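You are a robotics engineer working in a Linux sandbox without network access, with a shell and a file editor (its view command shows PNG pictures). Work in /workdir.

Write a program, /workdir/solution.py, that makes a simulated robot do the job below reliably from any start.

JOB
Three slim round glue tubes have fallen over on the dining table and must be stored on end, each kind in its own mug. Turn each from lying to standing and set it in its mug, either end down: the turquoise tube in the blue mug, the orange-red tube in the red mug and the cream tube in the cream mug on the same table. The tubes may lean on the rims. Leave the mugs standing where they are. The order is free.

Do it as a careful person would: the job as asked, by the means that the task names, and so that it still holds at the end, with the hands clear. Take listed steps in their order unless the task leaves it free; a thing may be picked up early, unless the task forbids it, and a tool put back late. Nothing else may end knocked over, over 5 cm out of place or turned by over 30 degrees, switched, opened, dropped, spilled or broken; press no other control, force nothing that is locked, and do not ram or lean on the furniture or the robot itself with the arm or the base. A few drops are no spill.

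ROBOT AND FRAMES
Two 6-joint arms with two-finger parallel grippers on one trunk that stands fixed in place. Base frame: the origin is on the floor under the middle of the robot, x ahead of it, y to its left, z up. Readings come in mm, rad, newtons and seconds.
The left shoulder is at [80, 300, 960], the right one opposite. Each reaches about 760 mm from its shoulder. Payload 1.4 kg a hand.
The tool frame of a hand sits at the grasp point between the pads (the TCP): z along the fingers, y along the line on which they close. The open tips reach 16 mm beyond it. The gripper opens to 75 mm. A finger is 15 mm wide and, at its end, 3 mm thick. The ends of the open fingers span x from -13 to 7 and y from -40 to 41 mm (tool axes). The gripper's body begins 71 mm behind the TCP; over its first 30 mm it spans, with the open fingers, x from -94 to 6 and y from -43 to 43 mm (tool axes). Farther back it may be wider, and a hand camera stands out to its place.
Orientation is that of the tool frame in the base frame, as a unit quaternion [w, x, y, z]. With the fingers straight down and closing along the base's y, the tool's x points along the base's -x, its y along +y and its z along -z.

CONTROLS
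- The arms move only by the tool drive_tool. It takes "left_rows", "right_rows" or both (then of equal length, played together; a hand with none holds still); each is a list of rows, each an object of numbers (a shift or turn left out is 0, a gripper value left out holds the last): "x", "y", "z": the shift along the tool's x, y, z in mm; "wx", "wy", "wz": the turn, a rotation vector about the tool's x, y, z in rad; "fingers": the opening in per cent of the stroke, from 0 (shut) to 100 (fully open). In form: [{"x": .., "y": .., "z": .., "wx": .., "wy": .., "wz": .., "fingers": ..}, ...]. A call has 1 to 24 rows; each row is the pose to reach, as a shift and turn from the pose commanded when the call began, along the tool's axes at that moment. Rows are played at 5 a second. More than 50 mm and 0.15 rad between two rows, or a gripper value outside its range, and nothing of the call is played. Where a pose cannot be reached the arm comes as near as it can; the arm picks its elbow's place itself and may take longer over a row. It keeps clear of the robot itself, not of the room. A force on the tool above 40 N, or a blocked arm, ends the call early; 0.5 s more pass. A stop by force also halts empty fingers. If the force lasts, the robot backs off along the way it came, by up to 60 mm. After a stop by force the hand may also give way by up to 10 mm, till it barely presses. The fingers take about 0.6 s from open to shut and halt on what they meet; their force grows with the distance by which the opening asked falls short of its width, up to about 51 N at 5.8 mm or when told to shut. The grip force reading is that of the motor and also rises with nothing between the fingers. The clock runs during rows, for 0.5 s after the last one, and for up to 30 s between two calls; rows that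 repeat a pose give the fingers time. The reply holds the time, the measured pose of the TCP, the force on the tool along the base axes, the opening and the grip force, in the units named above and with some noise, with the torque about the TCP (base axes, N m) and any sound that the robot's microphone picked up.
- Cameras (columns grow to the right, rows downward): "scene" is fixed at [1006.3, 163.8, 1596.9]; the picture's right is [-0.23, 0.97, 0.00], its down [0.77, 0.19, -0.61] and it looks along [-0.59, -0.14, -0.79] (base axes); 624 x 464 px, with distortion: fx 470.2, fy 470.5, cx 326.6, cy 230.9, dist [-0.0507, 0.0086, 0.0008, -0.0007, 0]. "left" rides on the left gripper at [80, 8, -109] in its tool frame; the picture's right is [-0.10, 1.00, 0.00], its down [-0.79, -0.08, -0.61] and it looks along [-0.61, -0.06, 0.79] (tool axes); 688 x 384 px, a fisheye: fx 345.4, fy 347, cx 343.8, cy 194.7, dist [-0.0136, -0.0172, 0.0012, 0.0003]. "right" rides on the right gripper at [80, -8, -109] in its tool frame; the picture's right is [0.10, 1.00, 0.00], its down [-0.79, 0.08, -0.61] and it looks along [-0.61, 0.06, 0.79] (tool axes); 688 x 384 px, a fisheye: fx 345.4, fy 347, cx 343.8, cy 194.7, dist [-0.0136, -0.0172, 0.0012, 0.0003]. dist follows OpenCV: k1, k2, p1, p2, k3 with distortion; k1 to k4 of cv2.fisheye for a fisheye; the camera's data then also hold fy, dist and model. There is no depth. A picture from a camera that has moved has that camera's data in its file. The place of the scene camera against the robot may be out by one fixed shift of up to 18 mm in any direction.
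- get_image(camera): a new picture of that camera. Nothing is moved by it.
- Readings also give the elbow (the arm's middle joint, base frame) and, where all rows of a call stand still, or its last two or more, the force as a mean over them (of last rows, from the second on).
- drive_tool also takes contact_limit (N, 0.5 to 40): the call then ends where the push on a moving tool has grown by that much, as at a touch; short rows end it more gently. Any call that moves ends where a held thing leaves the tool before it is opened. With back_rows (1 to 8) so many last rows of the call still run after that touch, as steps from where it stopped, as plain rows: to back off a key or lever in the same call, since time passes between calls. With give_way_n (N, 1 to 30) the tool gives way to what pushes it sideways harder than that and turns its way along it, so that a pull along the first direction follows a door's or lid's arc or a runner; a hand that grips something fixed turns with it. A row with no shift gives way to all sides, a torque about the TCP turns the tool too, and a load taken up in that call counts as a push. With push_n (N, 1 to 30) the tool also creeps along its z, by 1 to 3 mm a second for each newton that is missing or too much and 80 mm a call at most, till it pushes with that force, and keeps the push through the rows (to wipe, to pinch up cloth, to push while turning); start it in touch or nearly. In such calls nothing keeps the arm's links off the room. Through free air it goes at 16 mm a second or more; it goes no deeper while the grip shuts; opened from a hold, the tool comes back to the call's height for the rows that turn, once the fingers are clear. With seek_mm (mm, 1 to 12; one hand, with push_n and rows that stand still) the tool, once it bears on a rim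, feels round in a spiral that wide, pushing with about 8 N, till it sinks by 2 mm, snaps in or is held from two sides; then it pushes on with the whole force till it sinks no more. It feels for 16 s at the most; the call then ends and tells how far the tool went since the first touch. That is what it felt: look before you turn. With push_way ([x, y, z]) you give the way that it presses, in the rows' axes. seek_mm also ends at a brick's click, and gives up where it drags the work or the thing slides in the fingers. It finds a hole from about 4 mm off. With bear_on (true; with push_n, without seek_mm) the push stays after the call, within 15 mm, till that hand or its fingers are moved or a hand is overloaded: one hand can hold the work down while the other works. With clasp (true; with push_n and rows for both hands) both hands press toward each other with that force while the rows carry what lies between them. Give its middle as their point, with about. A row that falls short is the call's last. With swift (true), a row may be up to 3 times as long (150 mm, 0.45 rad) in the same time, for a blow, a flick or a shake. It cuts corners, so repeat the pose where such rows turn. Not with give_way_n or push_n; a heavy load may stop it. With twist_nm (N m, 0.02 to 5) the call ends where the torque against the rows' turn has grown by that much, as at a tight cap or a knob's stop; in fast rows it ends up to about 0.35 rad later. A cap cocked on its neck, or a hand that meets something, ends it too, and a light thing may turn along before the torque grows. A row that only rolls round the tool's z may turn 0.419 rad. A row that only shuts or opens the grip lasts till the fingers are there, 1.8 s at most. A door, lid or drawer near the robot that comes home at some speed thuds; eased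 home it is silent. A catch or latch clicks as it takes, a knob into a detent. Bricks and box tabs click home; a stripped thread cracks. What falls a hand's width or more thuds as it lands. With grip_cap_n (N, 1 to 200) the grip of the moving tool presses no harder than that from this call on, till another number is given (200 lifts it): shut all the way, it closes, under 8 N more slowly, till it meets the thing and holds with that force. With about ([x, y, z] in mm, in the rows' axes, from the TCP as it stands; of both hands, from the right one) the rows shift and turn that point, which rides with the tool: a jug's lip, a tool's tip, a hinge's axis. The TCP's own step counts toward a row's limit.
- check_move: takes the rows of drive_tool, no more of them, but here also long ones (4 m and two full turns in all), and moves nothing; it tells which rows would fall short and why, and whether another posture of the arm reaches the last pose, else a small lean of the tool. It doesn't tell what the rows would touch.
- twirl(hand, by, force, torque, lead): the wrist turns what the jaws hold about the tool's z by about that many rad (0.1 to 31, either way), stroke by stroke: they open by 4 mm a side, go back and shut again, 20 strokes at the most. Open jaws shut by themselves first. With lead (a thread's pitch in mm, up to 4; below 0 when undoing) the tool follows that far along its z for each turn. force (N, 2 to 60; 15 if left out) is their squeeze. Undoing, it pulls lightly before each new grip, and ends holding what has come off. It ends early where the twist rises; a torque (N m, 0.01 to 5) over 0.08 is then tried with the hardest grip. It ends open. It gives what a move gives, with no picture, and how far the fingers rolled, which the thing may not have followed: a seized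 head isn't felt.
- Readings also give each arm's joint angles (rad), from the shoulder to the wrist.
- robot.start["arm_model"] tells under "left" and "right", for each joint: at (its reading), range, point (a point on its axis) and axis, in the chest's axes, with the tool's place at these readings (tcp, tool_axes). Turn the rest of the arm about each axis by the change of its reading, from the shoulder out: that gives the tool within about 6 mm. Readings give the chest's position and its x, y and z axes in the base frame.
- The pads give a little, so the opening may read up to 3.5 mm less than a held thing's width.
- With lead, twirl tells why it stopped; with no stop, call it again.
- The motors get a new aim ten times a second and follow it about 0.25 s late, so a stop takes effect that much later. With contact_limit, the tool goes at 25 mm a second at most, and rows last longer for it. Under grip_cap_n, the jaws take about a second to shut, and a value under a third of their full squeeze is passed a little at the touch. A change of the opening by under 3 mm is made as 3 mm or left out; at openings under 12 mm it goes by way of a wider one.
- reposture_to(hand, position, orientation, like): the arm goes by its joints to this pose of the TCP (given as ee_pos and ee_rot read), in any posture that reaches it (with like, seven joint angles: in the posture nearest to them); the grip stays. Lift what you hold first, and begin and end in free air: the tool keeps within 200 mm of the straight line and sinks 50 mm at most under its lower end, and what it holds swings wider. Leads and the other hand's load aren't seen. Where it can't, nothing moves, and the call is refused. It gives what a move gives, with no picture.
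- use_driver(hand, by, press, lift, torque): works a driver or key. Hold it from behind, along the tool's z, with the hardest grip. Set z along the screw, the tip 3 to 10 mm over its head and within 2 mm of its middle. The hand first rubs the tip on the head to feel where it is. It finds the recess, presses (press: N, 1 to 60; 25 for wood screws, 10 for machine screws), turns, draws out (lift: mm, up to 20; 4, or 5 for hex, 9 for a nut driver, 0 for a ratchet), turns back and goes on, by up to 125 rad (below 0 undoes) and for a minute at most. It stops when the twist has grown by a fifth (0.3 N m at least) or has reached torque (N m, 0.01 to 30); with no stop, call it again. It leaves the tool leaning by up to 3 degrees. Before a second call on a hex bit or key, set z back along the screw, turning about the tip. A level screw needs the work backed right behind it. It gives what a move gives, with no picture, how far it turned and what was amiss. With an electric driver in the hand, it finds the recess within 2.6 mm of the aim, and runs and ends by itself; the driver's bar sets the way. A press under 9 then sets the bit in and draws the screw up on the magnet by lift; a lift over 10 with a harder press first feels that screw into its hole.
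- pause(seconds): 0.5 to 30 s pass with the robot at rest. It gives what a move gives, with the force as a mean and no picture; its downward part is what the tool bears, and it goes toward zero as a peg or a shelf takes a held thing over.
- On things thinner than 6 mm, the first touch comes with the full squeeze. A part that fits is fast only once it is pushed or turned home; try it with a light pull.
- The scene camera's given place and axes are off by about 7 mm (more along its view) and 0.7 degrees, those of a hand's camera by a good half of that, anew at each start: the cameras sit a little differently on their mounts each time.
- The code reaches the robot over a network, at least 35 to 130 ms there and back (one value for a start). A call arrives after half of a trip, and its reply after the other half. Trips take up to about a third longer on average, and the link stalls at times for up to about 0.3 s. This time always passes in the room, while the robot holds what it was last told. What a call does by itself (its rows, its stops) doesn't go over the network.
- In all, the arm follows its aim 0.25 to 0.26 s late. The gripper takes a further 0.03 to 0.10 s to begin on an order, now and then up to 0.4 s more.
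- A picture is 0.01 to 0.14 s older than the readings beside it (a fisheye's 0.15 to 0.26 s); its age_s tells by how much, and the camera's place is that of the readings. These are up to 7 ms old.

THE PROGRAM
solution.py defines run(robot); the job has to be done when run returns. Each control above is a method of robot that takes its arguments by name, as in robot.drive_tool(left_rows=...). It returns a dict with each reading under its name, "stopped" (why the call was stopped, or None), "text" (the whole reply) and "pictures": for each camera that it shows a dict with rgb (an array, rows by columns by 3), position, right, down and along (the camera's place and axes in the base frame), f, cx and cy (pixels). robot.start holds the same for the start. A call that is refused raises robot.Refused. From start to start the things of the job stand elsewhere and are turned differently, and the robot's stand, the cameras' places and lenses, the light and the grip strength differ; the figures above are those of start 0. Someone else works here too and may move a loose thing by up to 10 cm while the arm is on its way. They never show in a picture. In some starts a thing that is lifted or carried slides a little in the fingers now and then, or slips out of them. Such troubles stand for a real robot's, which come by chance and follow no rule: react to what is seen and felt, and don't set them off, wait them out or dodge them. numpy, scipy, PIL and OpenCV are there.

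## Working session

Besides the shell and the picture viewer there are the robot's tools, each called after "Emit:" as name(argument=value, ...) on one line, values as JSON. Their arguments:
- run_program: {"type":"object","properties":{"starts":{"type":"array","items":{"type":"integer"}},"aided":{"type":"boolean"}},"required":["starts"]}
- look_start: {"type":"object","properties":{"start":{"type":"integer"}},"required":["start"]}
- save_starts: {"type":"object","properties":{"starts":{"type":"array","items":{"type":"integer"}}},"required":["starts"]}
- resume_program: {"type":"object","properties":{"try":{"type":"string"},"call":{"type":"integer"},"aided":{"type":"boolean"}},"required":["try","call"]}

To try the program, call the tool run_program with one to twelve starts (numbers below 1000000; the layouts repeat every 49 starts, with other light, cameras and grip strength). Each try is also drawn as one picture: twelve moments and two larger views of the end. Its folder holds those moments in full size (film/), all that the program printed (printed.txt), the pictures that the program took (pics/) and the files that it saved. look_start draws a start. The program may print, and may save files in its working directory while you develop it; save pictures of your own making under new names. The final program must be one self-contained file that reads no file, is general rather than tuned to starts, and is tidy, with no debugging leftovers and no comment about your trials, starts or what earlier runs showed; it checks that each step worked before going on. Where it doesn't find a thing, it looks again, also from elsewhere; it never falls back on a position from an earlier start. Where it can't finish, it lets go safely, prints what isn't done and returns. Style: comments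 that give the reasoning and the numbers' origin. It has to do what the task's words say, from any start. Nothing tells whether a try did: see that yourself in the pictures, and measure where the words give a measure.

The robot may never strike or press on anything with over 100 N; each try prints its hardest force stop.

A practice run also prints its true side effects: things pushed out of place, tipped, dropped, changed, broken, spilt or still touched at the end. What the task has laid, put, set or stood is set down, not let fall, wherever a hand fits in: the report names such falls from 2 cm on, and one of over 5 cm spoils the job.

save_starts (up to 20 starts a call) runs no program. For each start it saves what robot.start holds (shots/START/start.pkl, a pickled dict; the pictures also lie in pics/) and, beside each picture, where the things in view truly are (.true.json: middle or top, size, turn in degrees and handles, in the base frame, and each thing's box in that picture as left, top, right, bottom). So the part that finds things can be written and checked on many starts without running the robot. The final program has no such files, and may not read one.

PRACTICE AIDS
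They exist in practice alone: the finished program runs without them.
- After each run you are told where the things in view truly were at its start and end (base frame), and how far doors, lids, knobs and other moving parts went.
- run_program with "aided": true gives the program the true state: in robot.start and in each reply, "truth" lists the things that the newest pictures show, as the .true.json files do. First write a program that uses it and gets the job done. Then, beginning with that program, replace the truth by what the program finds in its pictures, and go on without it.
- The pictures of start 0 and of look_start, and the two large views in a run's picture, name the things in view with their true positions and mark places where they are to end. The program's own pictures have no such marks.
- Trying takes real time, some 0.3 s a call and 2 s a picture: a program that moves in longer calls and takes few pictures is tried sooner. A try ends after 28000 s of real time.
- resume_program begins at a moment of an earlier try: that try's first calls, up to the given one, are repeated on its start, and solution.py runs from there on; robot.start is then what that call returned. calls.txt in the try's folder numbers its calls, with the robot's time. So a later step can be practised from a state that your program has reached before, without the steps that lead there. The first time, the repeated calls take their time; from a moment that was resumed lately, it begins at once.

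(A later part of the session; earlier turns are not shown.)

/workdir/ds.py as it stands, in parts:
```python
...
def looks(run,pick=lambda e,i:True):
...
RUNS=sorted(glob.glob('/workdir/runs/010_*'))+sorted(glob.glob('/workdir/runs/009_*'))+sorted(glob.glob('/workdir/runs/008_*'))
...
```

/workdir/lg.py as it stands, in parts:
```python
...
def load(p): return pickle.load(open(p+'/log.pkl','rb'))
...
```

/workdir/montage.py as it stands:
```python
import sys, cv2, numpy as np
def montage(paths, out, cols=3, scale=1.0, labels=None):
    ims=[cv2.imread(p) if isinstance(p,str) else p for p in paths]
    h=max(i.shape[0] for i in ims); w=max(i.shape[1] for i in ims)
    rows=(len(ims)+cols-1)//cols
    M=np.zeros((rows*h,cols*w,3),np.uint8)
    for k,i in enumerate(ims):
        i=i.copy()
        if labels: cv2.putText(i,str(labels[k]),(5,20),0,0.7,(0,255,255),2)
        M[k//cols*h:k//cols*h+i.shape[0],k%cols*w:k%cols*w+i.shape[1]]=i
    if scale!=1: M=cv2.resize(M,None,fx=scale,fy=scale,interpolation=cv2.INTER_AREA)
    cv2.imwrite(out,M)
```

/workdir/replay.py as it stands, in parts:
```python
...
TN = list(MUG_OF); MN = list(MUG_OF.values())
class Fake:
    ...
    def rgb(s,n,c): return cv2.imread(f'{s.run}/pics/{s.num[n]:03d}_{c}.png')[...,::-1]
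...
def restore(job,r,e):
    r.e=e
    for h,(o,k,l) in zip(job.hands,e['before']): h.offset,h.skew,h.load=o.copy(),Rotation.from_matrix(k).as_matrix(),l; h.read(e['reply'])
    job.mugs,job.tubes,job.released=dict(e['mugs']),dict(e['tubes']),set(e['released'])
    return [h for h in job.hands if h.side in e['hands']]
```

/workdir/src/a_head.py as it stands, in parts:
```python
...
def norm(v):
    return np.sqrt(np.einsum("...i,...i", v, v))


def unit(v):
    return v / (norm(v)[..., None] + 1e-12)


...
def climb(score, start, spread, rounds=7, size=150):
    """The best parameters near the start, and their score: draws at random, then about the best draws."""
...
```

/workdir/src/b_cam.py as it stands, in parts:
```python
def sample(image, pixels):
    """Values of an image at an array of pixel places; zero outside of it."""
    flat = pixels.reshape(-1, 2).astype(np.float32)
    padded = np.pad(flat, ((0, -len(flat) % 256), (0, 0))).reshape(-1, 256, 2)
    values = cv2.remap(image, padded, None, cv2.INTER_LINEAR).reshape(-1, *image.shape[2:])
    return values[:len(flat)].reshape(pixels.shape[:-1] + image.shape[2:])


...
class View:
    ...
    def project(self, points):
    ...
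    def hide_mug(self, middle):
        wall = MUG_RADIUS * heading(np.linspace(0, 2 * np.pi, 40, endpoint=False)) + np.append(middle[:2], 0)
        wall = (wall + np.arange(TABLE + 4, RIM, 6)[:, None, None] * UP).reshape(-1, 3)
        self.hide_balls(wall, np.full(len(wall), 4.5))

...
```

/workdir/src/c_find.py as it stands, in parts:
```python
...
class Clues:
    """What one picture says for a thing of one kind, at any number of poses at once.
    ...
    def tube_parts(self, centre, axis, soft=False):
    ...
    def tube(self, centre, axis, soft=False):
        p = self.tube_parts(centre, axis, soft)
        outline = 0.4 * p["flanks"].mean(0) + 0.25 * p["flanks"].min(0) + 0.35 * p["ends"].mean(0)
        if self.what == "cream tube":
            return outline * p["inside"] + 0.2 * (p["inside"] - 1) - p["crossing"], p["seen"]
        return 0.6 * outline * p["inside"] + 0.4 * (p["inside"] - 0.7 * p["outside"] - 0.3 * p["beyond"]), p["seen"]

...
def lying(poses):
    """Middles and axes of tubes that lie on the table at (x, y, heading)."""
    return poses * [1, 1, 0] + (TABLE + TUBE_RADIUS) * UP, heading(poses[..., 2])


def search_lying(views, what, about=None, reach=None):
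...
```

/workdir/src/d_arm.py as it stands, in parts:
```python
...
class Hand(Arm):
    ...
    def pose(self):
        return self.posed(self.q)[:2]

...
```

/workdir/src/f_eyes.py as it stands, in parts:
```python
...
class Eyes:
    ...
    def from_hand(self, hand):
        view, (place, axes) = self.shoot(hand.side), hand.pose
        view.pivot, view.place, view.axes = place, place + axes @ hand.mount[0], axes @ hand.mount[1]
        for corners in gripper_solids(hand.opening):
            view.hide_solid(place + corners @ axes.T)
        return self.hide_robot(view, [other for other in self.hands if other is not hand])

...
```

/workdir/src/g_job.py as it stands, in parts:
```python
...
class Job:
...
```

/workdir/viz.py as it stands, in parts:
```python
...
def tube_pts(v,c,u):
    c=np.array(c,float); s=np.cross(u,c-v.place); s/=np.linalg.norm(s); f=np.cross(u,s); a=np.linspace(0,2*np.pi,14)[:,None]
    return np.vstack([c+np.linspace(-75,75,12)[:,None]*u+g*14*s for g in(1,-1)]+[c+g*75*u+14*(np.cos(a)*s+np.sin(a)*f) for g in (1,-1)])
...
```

View /workdir/v/a.png

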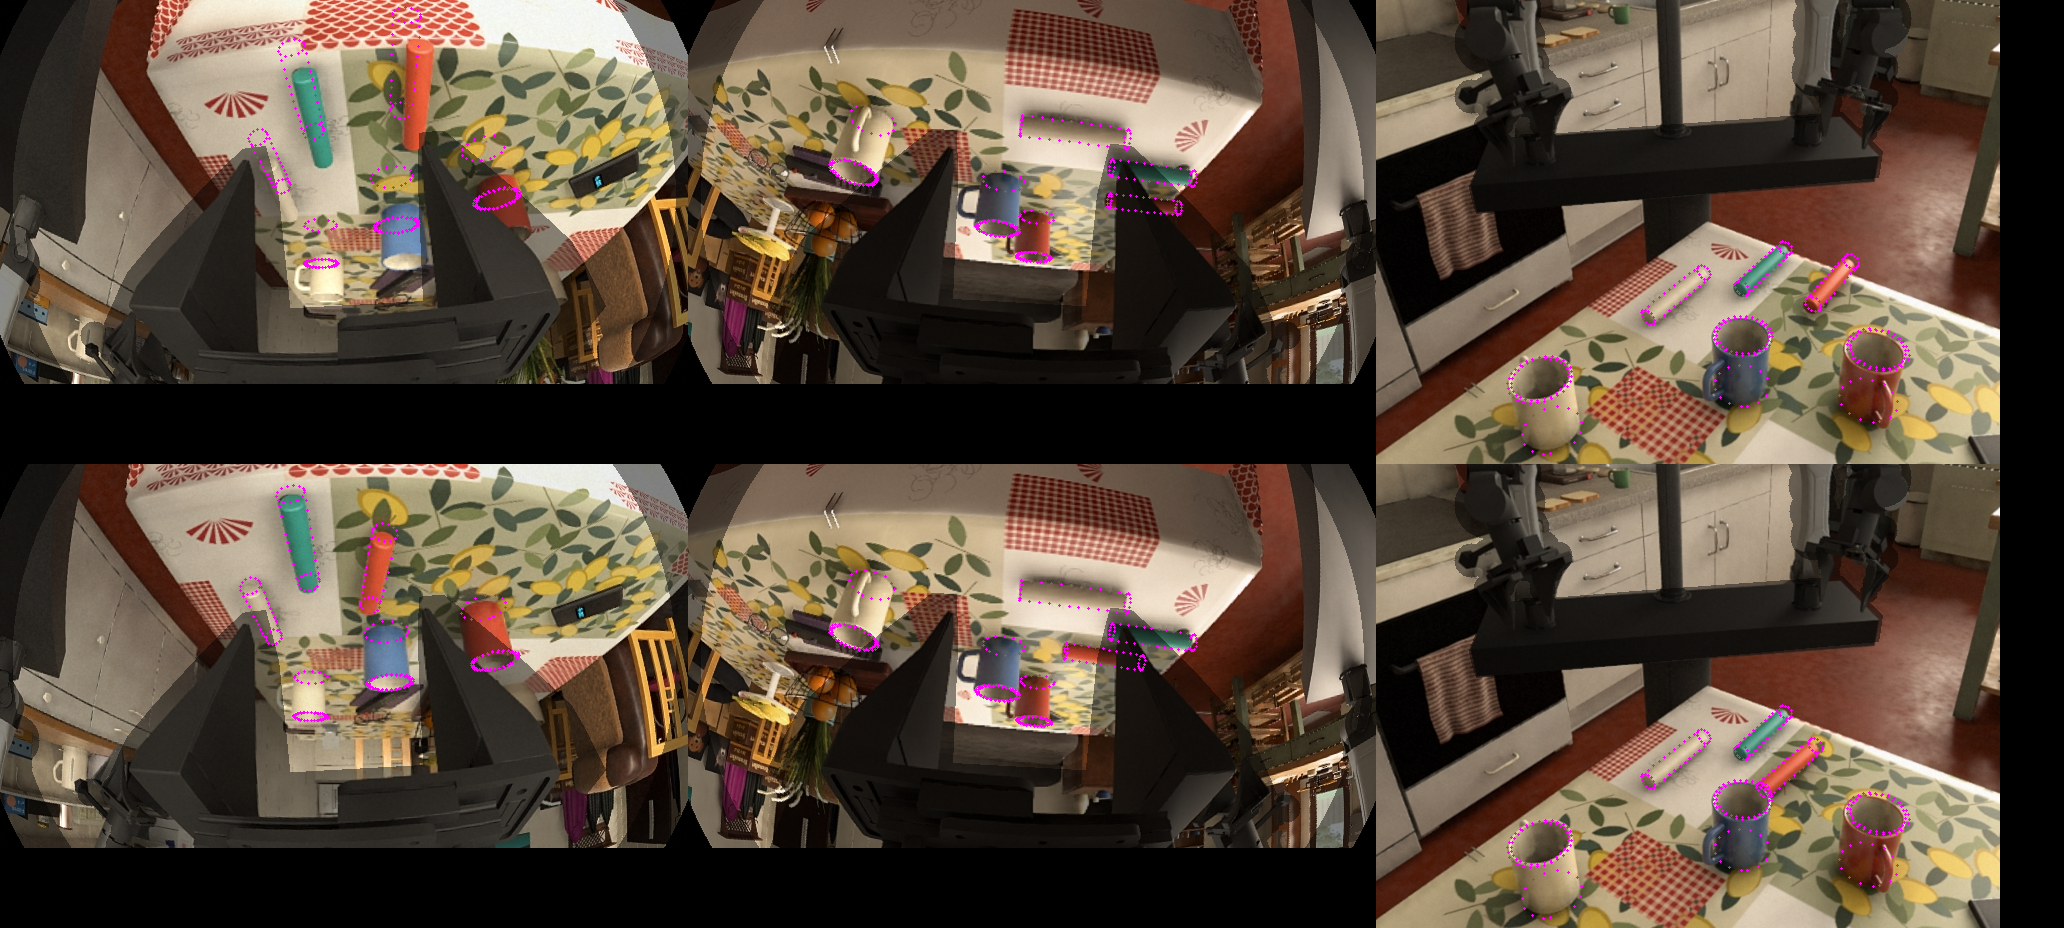

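```bash
cd /workdir && cat > t1.py <<'E'
from ds import *
from viz import *
from montage import montage
ims=[];lab=[]
for run in RUNS[:10]:
    seen=set()
    for i,e,job,vs in looks(run,lambda e,i:'sight_load' in e['tag']):
        if (e['name']) in seen: continue
        seen.add(e['name'])
        h=[h for h in job.hands if h.load][0]; v=job.eyes.from_hand(h); p,a=h.pose
        c,u=p+a@h.load[0],a@h.load[1]
        im=v.rgb[...,::-1].astype(np.uint8).copy()
        for q in v.project(tube_pts(v,c,u)): cv2.circle(im,(int(q[0]),int(q[1])),2,(255,0,255),-1)
        tc,tu=e['true'][e['name']]; tu=tu*np.sign(tu@u)
        ims.append(im[:,190:500]); lab.append(run[-2:]+' '+str(((tc-c)@a).round().astype(int))+' %.0f'%np.degrees(np.cross(u,tu)@a[:,1]))
montage(ims,'v/a.png',cols=8,scale=0.75,labels=lab)
E
python t1.py
```

```text
(no output)
```

View /workdir/v/a.png

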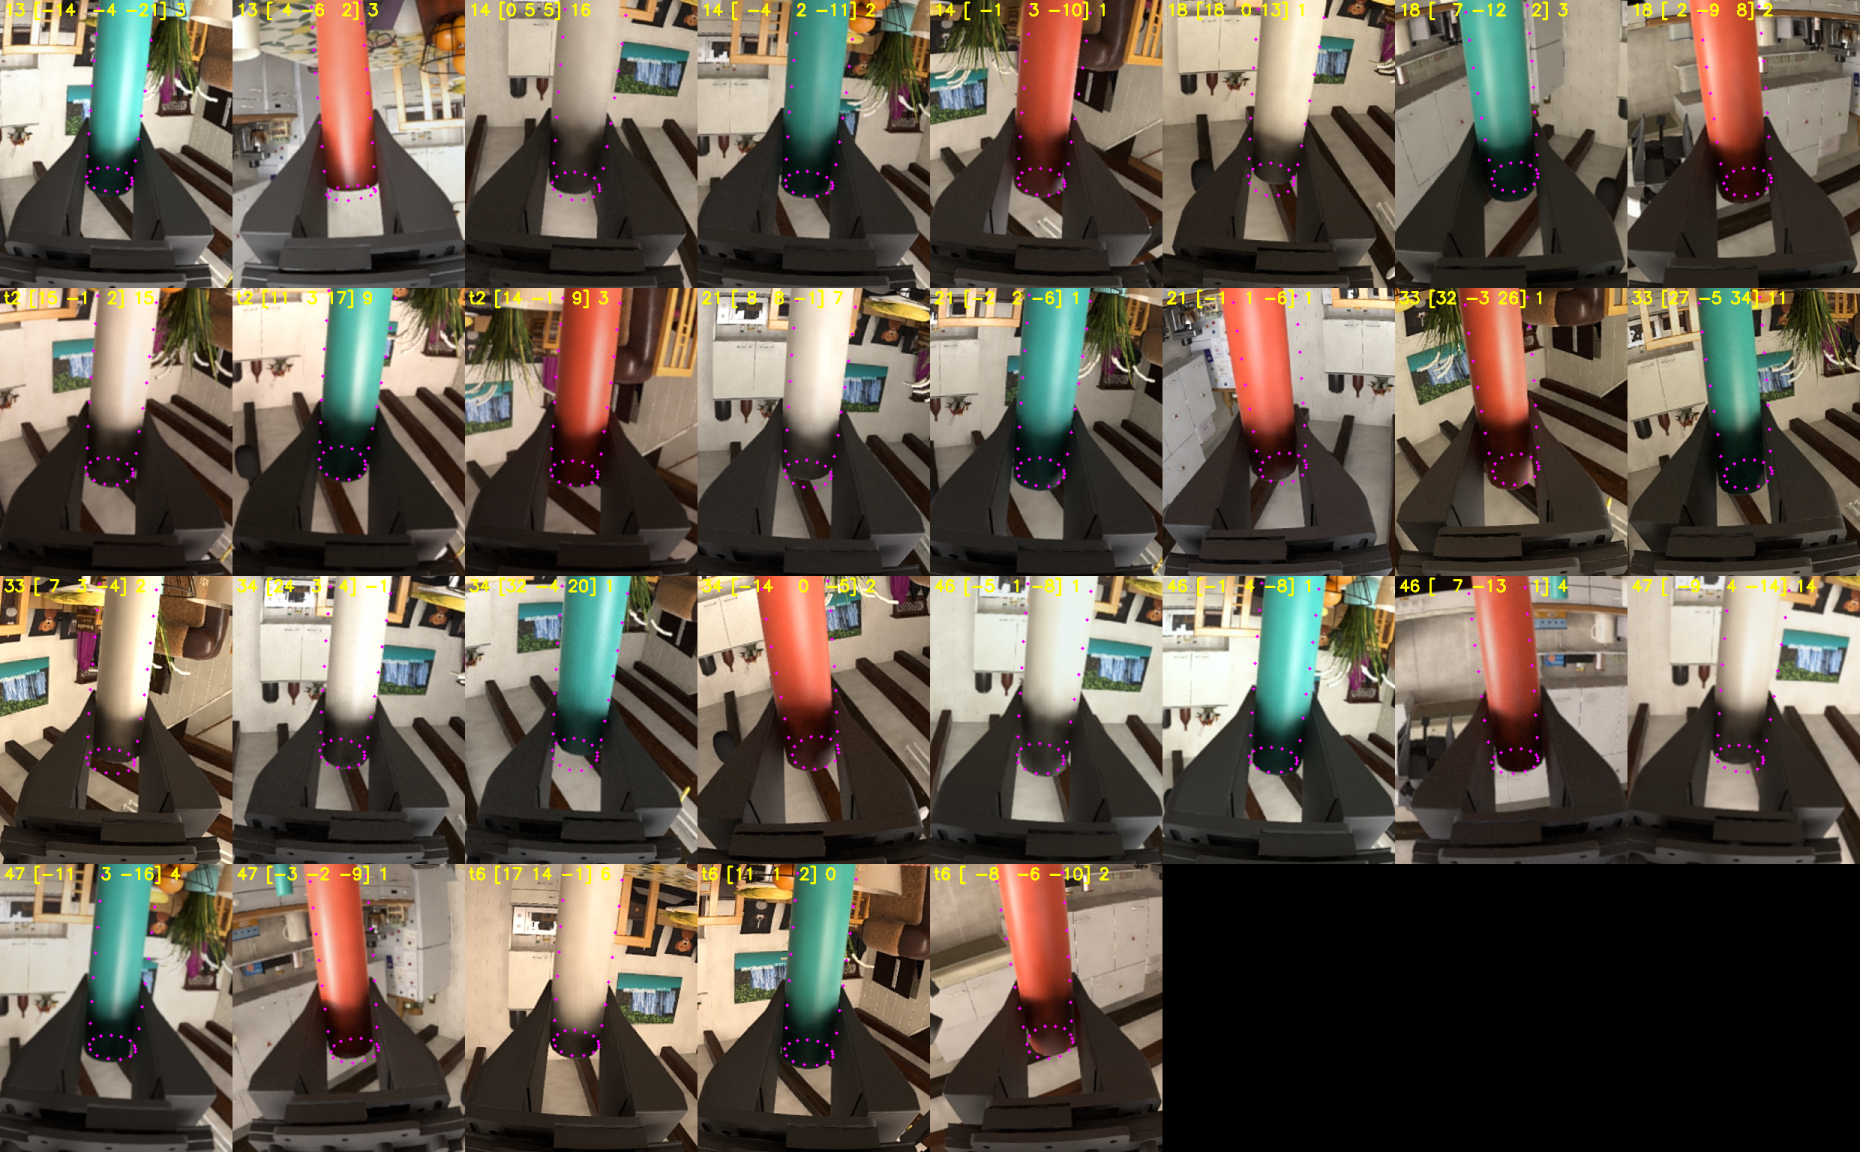

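```bash
cd /workdir && cat > t5.py <<'E'
from replay import *
from ds import RUNS
A=[]
for run in RUNS[:10]:
    r=Fake(run); job=Job(r); L=r.D['log']; last=None
    for i,e in enumerate(L):
        if 'take' in e['tag']: last=e
        elif 'sight_load' in e['tag'] and last is not None and e['true']:
            restore(job,r,last); h=[h for h in job.hands if h.side in last['hands']][0]; k=job.hands.index(h)
            h.offset,h.skew=last['after'][k]; a0=h.pose[1]; off=h.offset.copy()
            restore(job,r,e); p,a=h.pose; tc,tu=e['true'][e['name']]; u=a@h.load[1]; tu=tu*np.sign(tu@u)
            g=tc-45*tu; gp=p+a@(h.load[0]-45*h.load[1])
            ea=g-gp; eb=ea+off; ec=eb-a@(off@a0)
            A.append([norm(ea),norm(eb),norm(ec),ea[2],eb[2],ec[2]]); last=None
            print(run[-2:],h.side[0],'off',off[:2].round(),'skew',np.degrees(Rotation.from_matrix(h.skew).as_rotvec()).round(),ea.round(),eb.round(),ec.round())
A=np.array(A); print(np.sqrt((A**2).mean(0)),np.abs(A).max(0))
E
python t5.py
```

```text
13 r off [-2. 14.] skew [-3. -4.  1.] [-12.  -9.  19.] [-13.   4.  19.] [-7. -8. 21.]
13 l off [2. 8.] skew [ 1. -0.  2.] [-0. -8. -4.] [ 2. -1. -4.] [ 4.  6. -2.]
14 r off [-7. -4.] skew [1. 0. 3.] [16. 13.  0.] [9. 9. 0.] [11.  1. -1.]
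14 r off [ 5. -0.] skew [-0. -1.  3.] [-8. -1.  7.] [-3. -1.  7.] [-3. -1.  1.]
14 r off [5. 1.] skew [-0. -1.  3.] [-9. -3.  3.] [-4. -3.  3.] [-4. -3. -2.]
18 r off [-6. -4.] skew [-1.  2. -2.] [ 13.   4. -18.] [  7.  -0. -18.] [  6.   3. -12.]
18 l off [ 5. 11.] skew [-2. -0. -1.] [ -3. -12.  -7.] [ 3. -2. -7.] [ -3. -11. -12.]
18 l off [ 4. 10.] skew [-2.  0. -1.] [ -4. -12.  -3.] [ 0. -2. -3.] [-9. -7. -8.]
t2 r off [0. 1.] skew [-2. -1. -5.] [ 11.   9. -15.] [ 11.  10. -15.] [ 11.  10. -15.]
t2 r off [ 0. -7.] skew [ 1.  2. -5.] [ 21.  11. -12.] [ 21.   4. -12.] [ 19.  11. -12.]
t2 r off [ 3. -8.] skew [ 2.  1. -5.] [  6.   4. -16.] [  9.  -4. -16.] [  4.   2. -19.]
21 r off [ -2. -11.] skew [ 3. -4.  1.] [ 2. 10. -8.] [-0. -1. -8.] [  2. -10.  -1.]
21 r off [ 5. -6.] skew [-2.  0.  0.] [-5.  0.  3.] [ 0. -5.  3.] [-2. -0. -2.]
21 l off [-2. -2.] skew [ 1. -1. -0.] [-4.  3.  1.] [-7.  0.  1.] [-6.  3.  4.]
33 l off [-8.  8.] skew [2. 8. 2.] [ 23. -11. -33.] [ 15.  -2. -33.] [ 15.  -2. -22.]
33 l off [-4. 15.] skew [-0.  8.  2.] [ 35. -17. -33.] [ 31.  -2. -33.] [ 27.  -9. -20.]
33 r off [ 6. -1.] skew [-0.  2. -0.] [-4.  3. -6.] [ 2.  2. -6.] [ 2.  5. -1.]
34 r off [ 3. -8.] skew [-3. -2. -5.] [  3.   1. -25.] [  6.  -7. -25.] [  6. -11. -17.]
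34 r off [ -9. -10.] skew [ 2.  4. -4.] [ 20.   7. -32.] [ 10.  -4. -32.] [  6.   6. -23.]
34 l off [0. 3.] skew [ 3. -1. -4.] [-4.  2. 14.] [-4.  5. 14.] [-3.  2. 14.]
46 r off [ 6. -3.] skew [-0. -1.  1.] [-7.  0.  6.] [-1. -3.  6.] [-1.  0. -1.]
46 r off [ 5. -3.] skew [-0. -1.  1.] [-7.  1.  3.] [-2. -2.  3.] [-3.  1. -2.]
46 l off [10.  7.] skew [-3.  1. -5.] [-14.  -7.  -7.] [-3.  0. -7.] [-10.  -1. -17.]
47 r off [ 5. -2.] skew [-2. -1.  0.] [-3.  4. 10.] [ 2.  2. 10.] [ 3. -1.  5.]
47 r off [4. 3.] skew [-1. -3.  1.] [-10.  -1.  15.] [-6.  2. 15.] [-5. -0. 11.]
47 l off [ 4. -4.] skew [ 0. -1.  3.] [-7.  3.  5.] [-4. -1.  5.] [-1.  2.  1.]
t6 r off [ -3. -16.] skew [-1. -3.  3.] [ -2.  13. -17.] [ -4.  -4. -17.] [ -2. -16.  -6.]
t6 r off [ 3. -6.] skew [-2.  2.  4.] [ -1.   1. -11.] [  2.  -4. -11.] [ -1.   0. -14.]
t6 l off [ 3. -6.] skew [ 0. -2. -2.] [-9.  6.  8.] [-6. -0.  8.] [0. 2. 4.]
[20.5 18.  15.9 14.9 14.9 11.9] [50.7 45.3 34.6 33.2 33.2 22.6]
```

```bash
cd /workdir && cat > t6.py <<'E'
from ds import *
out=[]
for run in RUNS[int(sys.argv[1])::2]:
    k=0
    for i,e,job,vs in looks(run,lambda e,i:e['true'][TN[2]][0][2]<780 and ('survey' in e['tag'] or e['name']==TN[2] and 'take' in e['tag'])):
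        k+=1
        if k>5: break
        T=e['true']; c,u=T[TN[2]]
        for v in vs:
            for m in MN: v.hide_mug(T[m])
        for v in vs:
            cl=Clues(v,TN[2]); p0=np.r_[c[:2],np.arctan2(u[1],u[0])]
            P=[(1,climb(lambda p:cl.tube(*lying(p))[0]-((p-p0)**2/[25,25,.004]).sum(1)*0.03,p0,[2,2,.02],5,60)[0])]
            P+=[(0 if norm(p[:2]-c[:2])>60 else 2,p) for s,p in search_lying([v],TN[2]) if abs(np.cross(u[:2],p[:2]-c[:2]))>8]
            for lab,p in P:
                f=cl.tube_parts(*lying(p[None]))
                if f['seen'][0]<0.7: continue
                ce,ax=lying(p); side=unit(np.cross(ax,ce-v.place)); side*=np.sign(side[2]+1e-9)
                prof=sample(v.colour,v.project(ce+np.linspace(-60,60,14)[:,None,None]*ax+np.linspace(-28,28,17)[:,None]*side))
                out.append(dict(lab=lab,fish=v.fisheye,score=cl.tube(*lying(p[None]))[0][0],prof=prof,run=run,i=i,p=p,**{a:np.squeeze(b) for a,b in f.items()}))
pickle.dump(out,open(f'feat{sys.argv[1]}.pkl','wb'))
E
export OMP_NUM_THREADS=1 OPENBLAS_NUM_THREADS=1; time (python -W ignore t6.py 0 & python -W ignore t6.py 1; wait); cat > t7.py <<'E'
import pickle,numpy as np
np.set_printoptions(precision=2,suppress=True,linewidth=200)
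F=pickle.load(open('feat0.pkl','rb'))+pickle.load(open('feat1.pkl','rb'))
for fish in (0,1):
  for lab in (1,0,2):
    G=[f for f in F if f['lab']==lab and f['fish']==fish]
    if not G: continue
    print('fish',fish,'lab',lab,len(G))
    for k,fn in dict(score=lambda f:f['score'],fl=lambda f:f['flanks'].mean(),flmin=lambda f:f['flanks'].min(),ends=lambda f:f['ends'].mean(),inside=lambda f:f['inside'],cross=lambda f:f['crossing'],dl=lambda f:f['diff'][0],dr=lambda f:f['diff'][1]*10,dy=lambda f:f['diff'][2]*10).items():
        print('  ',k,np.percentile([fn(f) for f in G],[5,25,50,75,95]),end='')
    print()
    if lab==1:
        P=np.array([f['prof'].mean(0) for f in G]); P=P-P[:,[0,-1]].mean(1)[:,None]
        print(np.median(P,0).T*[[1],[10],[10]])
E
python t7.py
```

```text
fish 0 lab 1 81
   score [0.24 0.36 0.41 0.48 0.59]   fl [0.55 0.59 0.62 0.66 0.75]   flmin [0.42 0.49 0.55 0.61 0.74]   ends [0.15 0.35 0.45 0.52 0.59]   inside [0.68 0.83 0.87 0.94 0.97]   cross [0.   0.   0.01 0.03 0.06]   dl [-0.21  0.11  0.14  0.17  0.28]   dr [-0.49  0.06  0.12  0.18  0.29]   dy [0.34 0.4  0.48 0.53 0.58]
[[-0.04 -0.11 -0.17 -0.28 -0.22 -0.05  0.05  0.12  0.12  0.12  0.13  0.11  0.07  0.02  0.04  0.04  0.04]
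 [-0.02 -0.02 -0.01  0.05  0.11  0.15  0.12  0.09  0.12  0.12  0.12  0.14  0.1   0.04  0.03  0.02  0.02]
 [-0.03 -0.02 -0.01  0.13  0.31  0.44  0.49  0.44  0.42  0.44  0.44  0.43  0.24  0.09  0.04  0.02  0.03]]
fish 0 lab 0 155
   score [0.08 0.12 0.17 0.21 0.32]   fl [0.17 0.23 0.34 0.45 0.59]   flmin [0.03 0.15 0.19 0.28 0.5 ]   ends [-0.03  0.1   0.19  0.31  0.46]   inside [0.62 0.74 0.85 0.92 0.99]   cross [0.   0.   0.01 0.02 0.04]   dl [0.03 0.11 0.22 0.33 0.6 ]   dr [-2.88 -1.45 -0.34 -0.04  3.03]   dy [-1.33 -0.86 -0.39 -0.12  0.23]
fish 0 lab 2 117
   score [0.08 0.14 0.19 0.27 0.38]   fl [0.25 0.34 0.42 0.5  0.62]   flmin [0.21 0.29 0.35 0.43 0.54]   ends [-0.06  0.14  0.21  0.27  0.35]   inside [0.62 0.74 0.78 0.86 0.92]   cross [0.   0.   0.   0.01 0.02]   dl [-0.33 -0.18 -0.1   0.1   0.26]   dr [-1.89 -0.18  0.04  0.12  0.22]   dy [-0.42 -0.05  0.12  0.23  0.42]
fish 1 lab 1 72
   score [0.26 0.36 0.46 0.51 0.56]   fl [0.49 0.59 0.65 0.72 0.81]   flmin [0.41 0.54 0.6  0.69 0.79]   ends [0.02 0.22 0.35 0.4  0.5 ]   inside [0.74 0.84 0.91 0.95 0.97]   cross [0.   0.   0.   0.   0.02]   dl [-0.25  0.01  0.08  0.12  0.2 ]   dr [0.06 0.14 0.19 0.26 0.56]   dy [0.27 0.44 0.51 0.59 0.88]
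[[-0.06 -0.12 -0.19 -0.35 -0.32 -0.21 -0.11 -0.03  0.04  0.07  0.08  0.09  0.03 -0.02  0.    0.04  0.06]
 [ 0.05  0.07  0.13  0.16  0.28  0.35  0.28  0.22  0.17  0.16  0.16  0.13  0.03 -0.05 -0.05 -0.05 -0.05]
 [ 0.1   0.15  0.18  0.22  0.45  0.67  0.61  0.56  0.48  0.46  0.44  0.39  0.13 -0.08 -0.07 -0.09 -0.1 ]]
fish 1 lab 0 266
   score [0.06 0.12 0.17 0.21 0.3 ]   fl [0.19 0.3  0.39 0.47 0.64]   flmin [0.09 0.22 0.32 0.41 0.57]   ends [-0.08  0.    0.07  0.19  0.44]   inside [0.64 0.73 0.82 0.88 0.96]   cross [0.   0.   0.01 0.01 0.04]   dl [-0.03  0.05  0.12  0.22  0.76]   dr [-1.95 -0.57 -0.11  0.1   0.32]   dy [-1.84 -0.77 -0.32  0.01  0.44]
fish 1 lab 2 81
   score [0.1  0.17 0.24 0.33 0.41]   fl [0.23 0.33 0.44 0.54 0.62]   flmin [0.18 0.28 0.4  0.5  0.57]   ends [0.   0.1  0.19 0.32 0.46]   inside [0.63 0.75 0.88 0.92 0.95]   cross [0.   0.   0.   0.   0.01]   dl [-0.49 -0.3  -0.24 -0.09  0.05]   dr [-0.02  0.17  0.24  0.31  0.57]   dy [-0.02  0.23  0.37  0.49  0.75]
real	1m4.471s
user	1m58.854s
sys	0m3.075s
```

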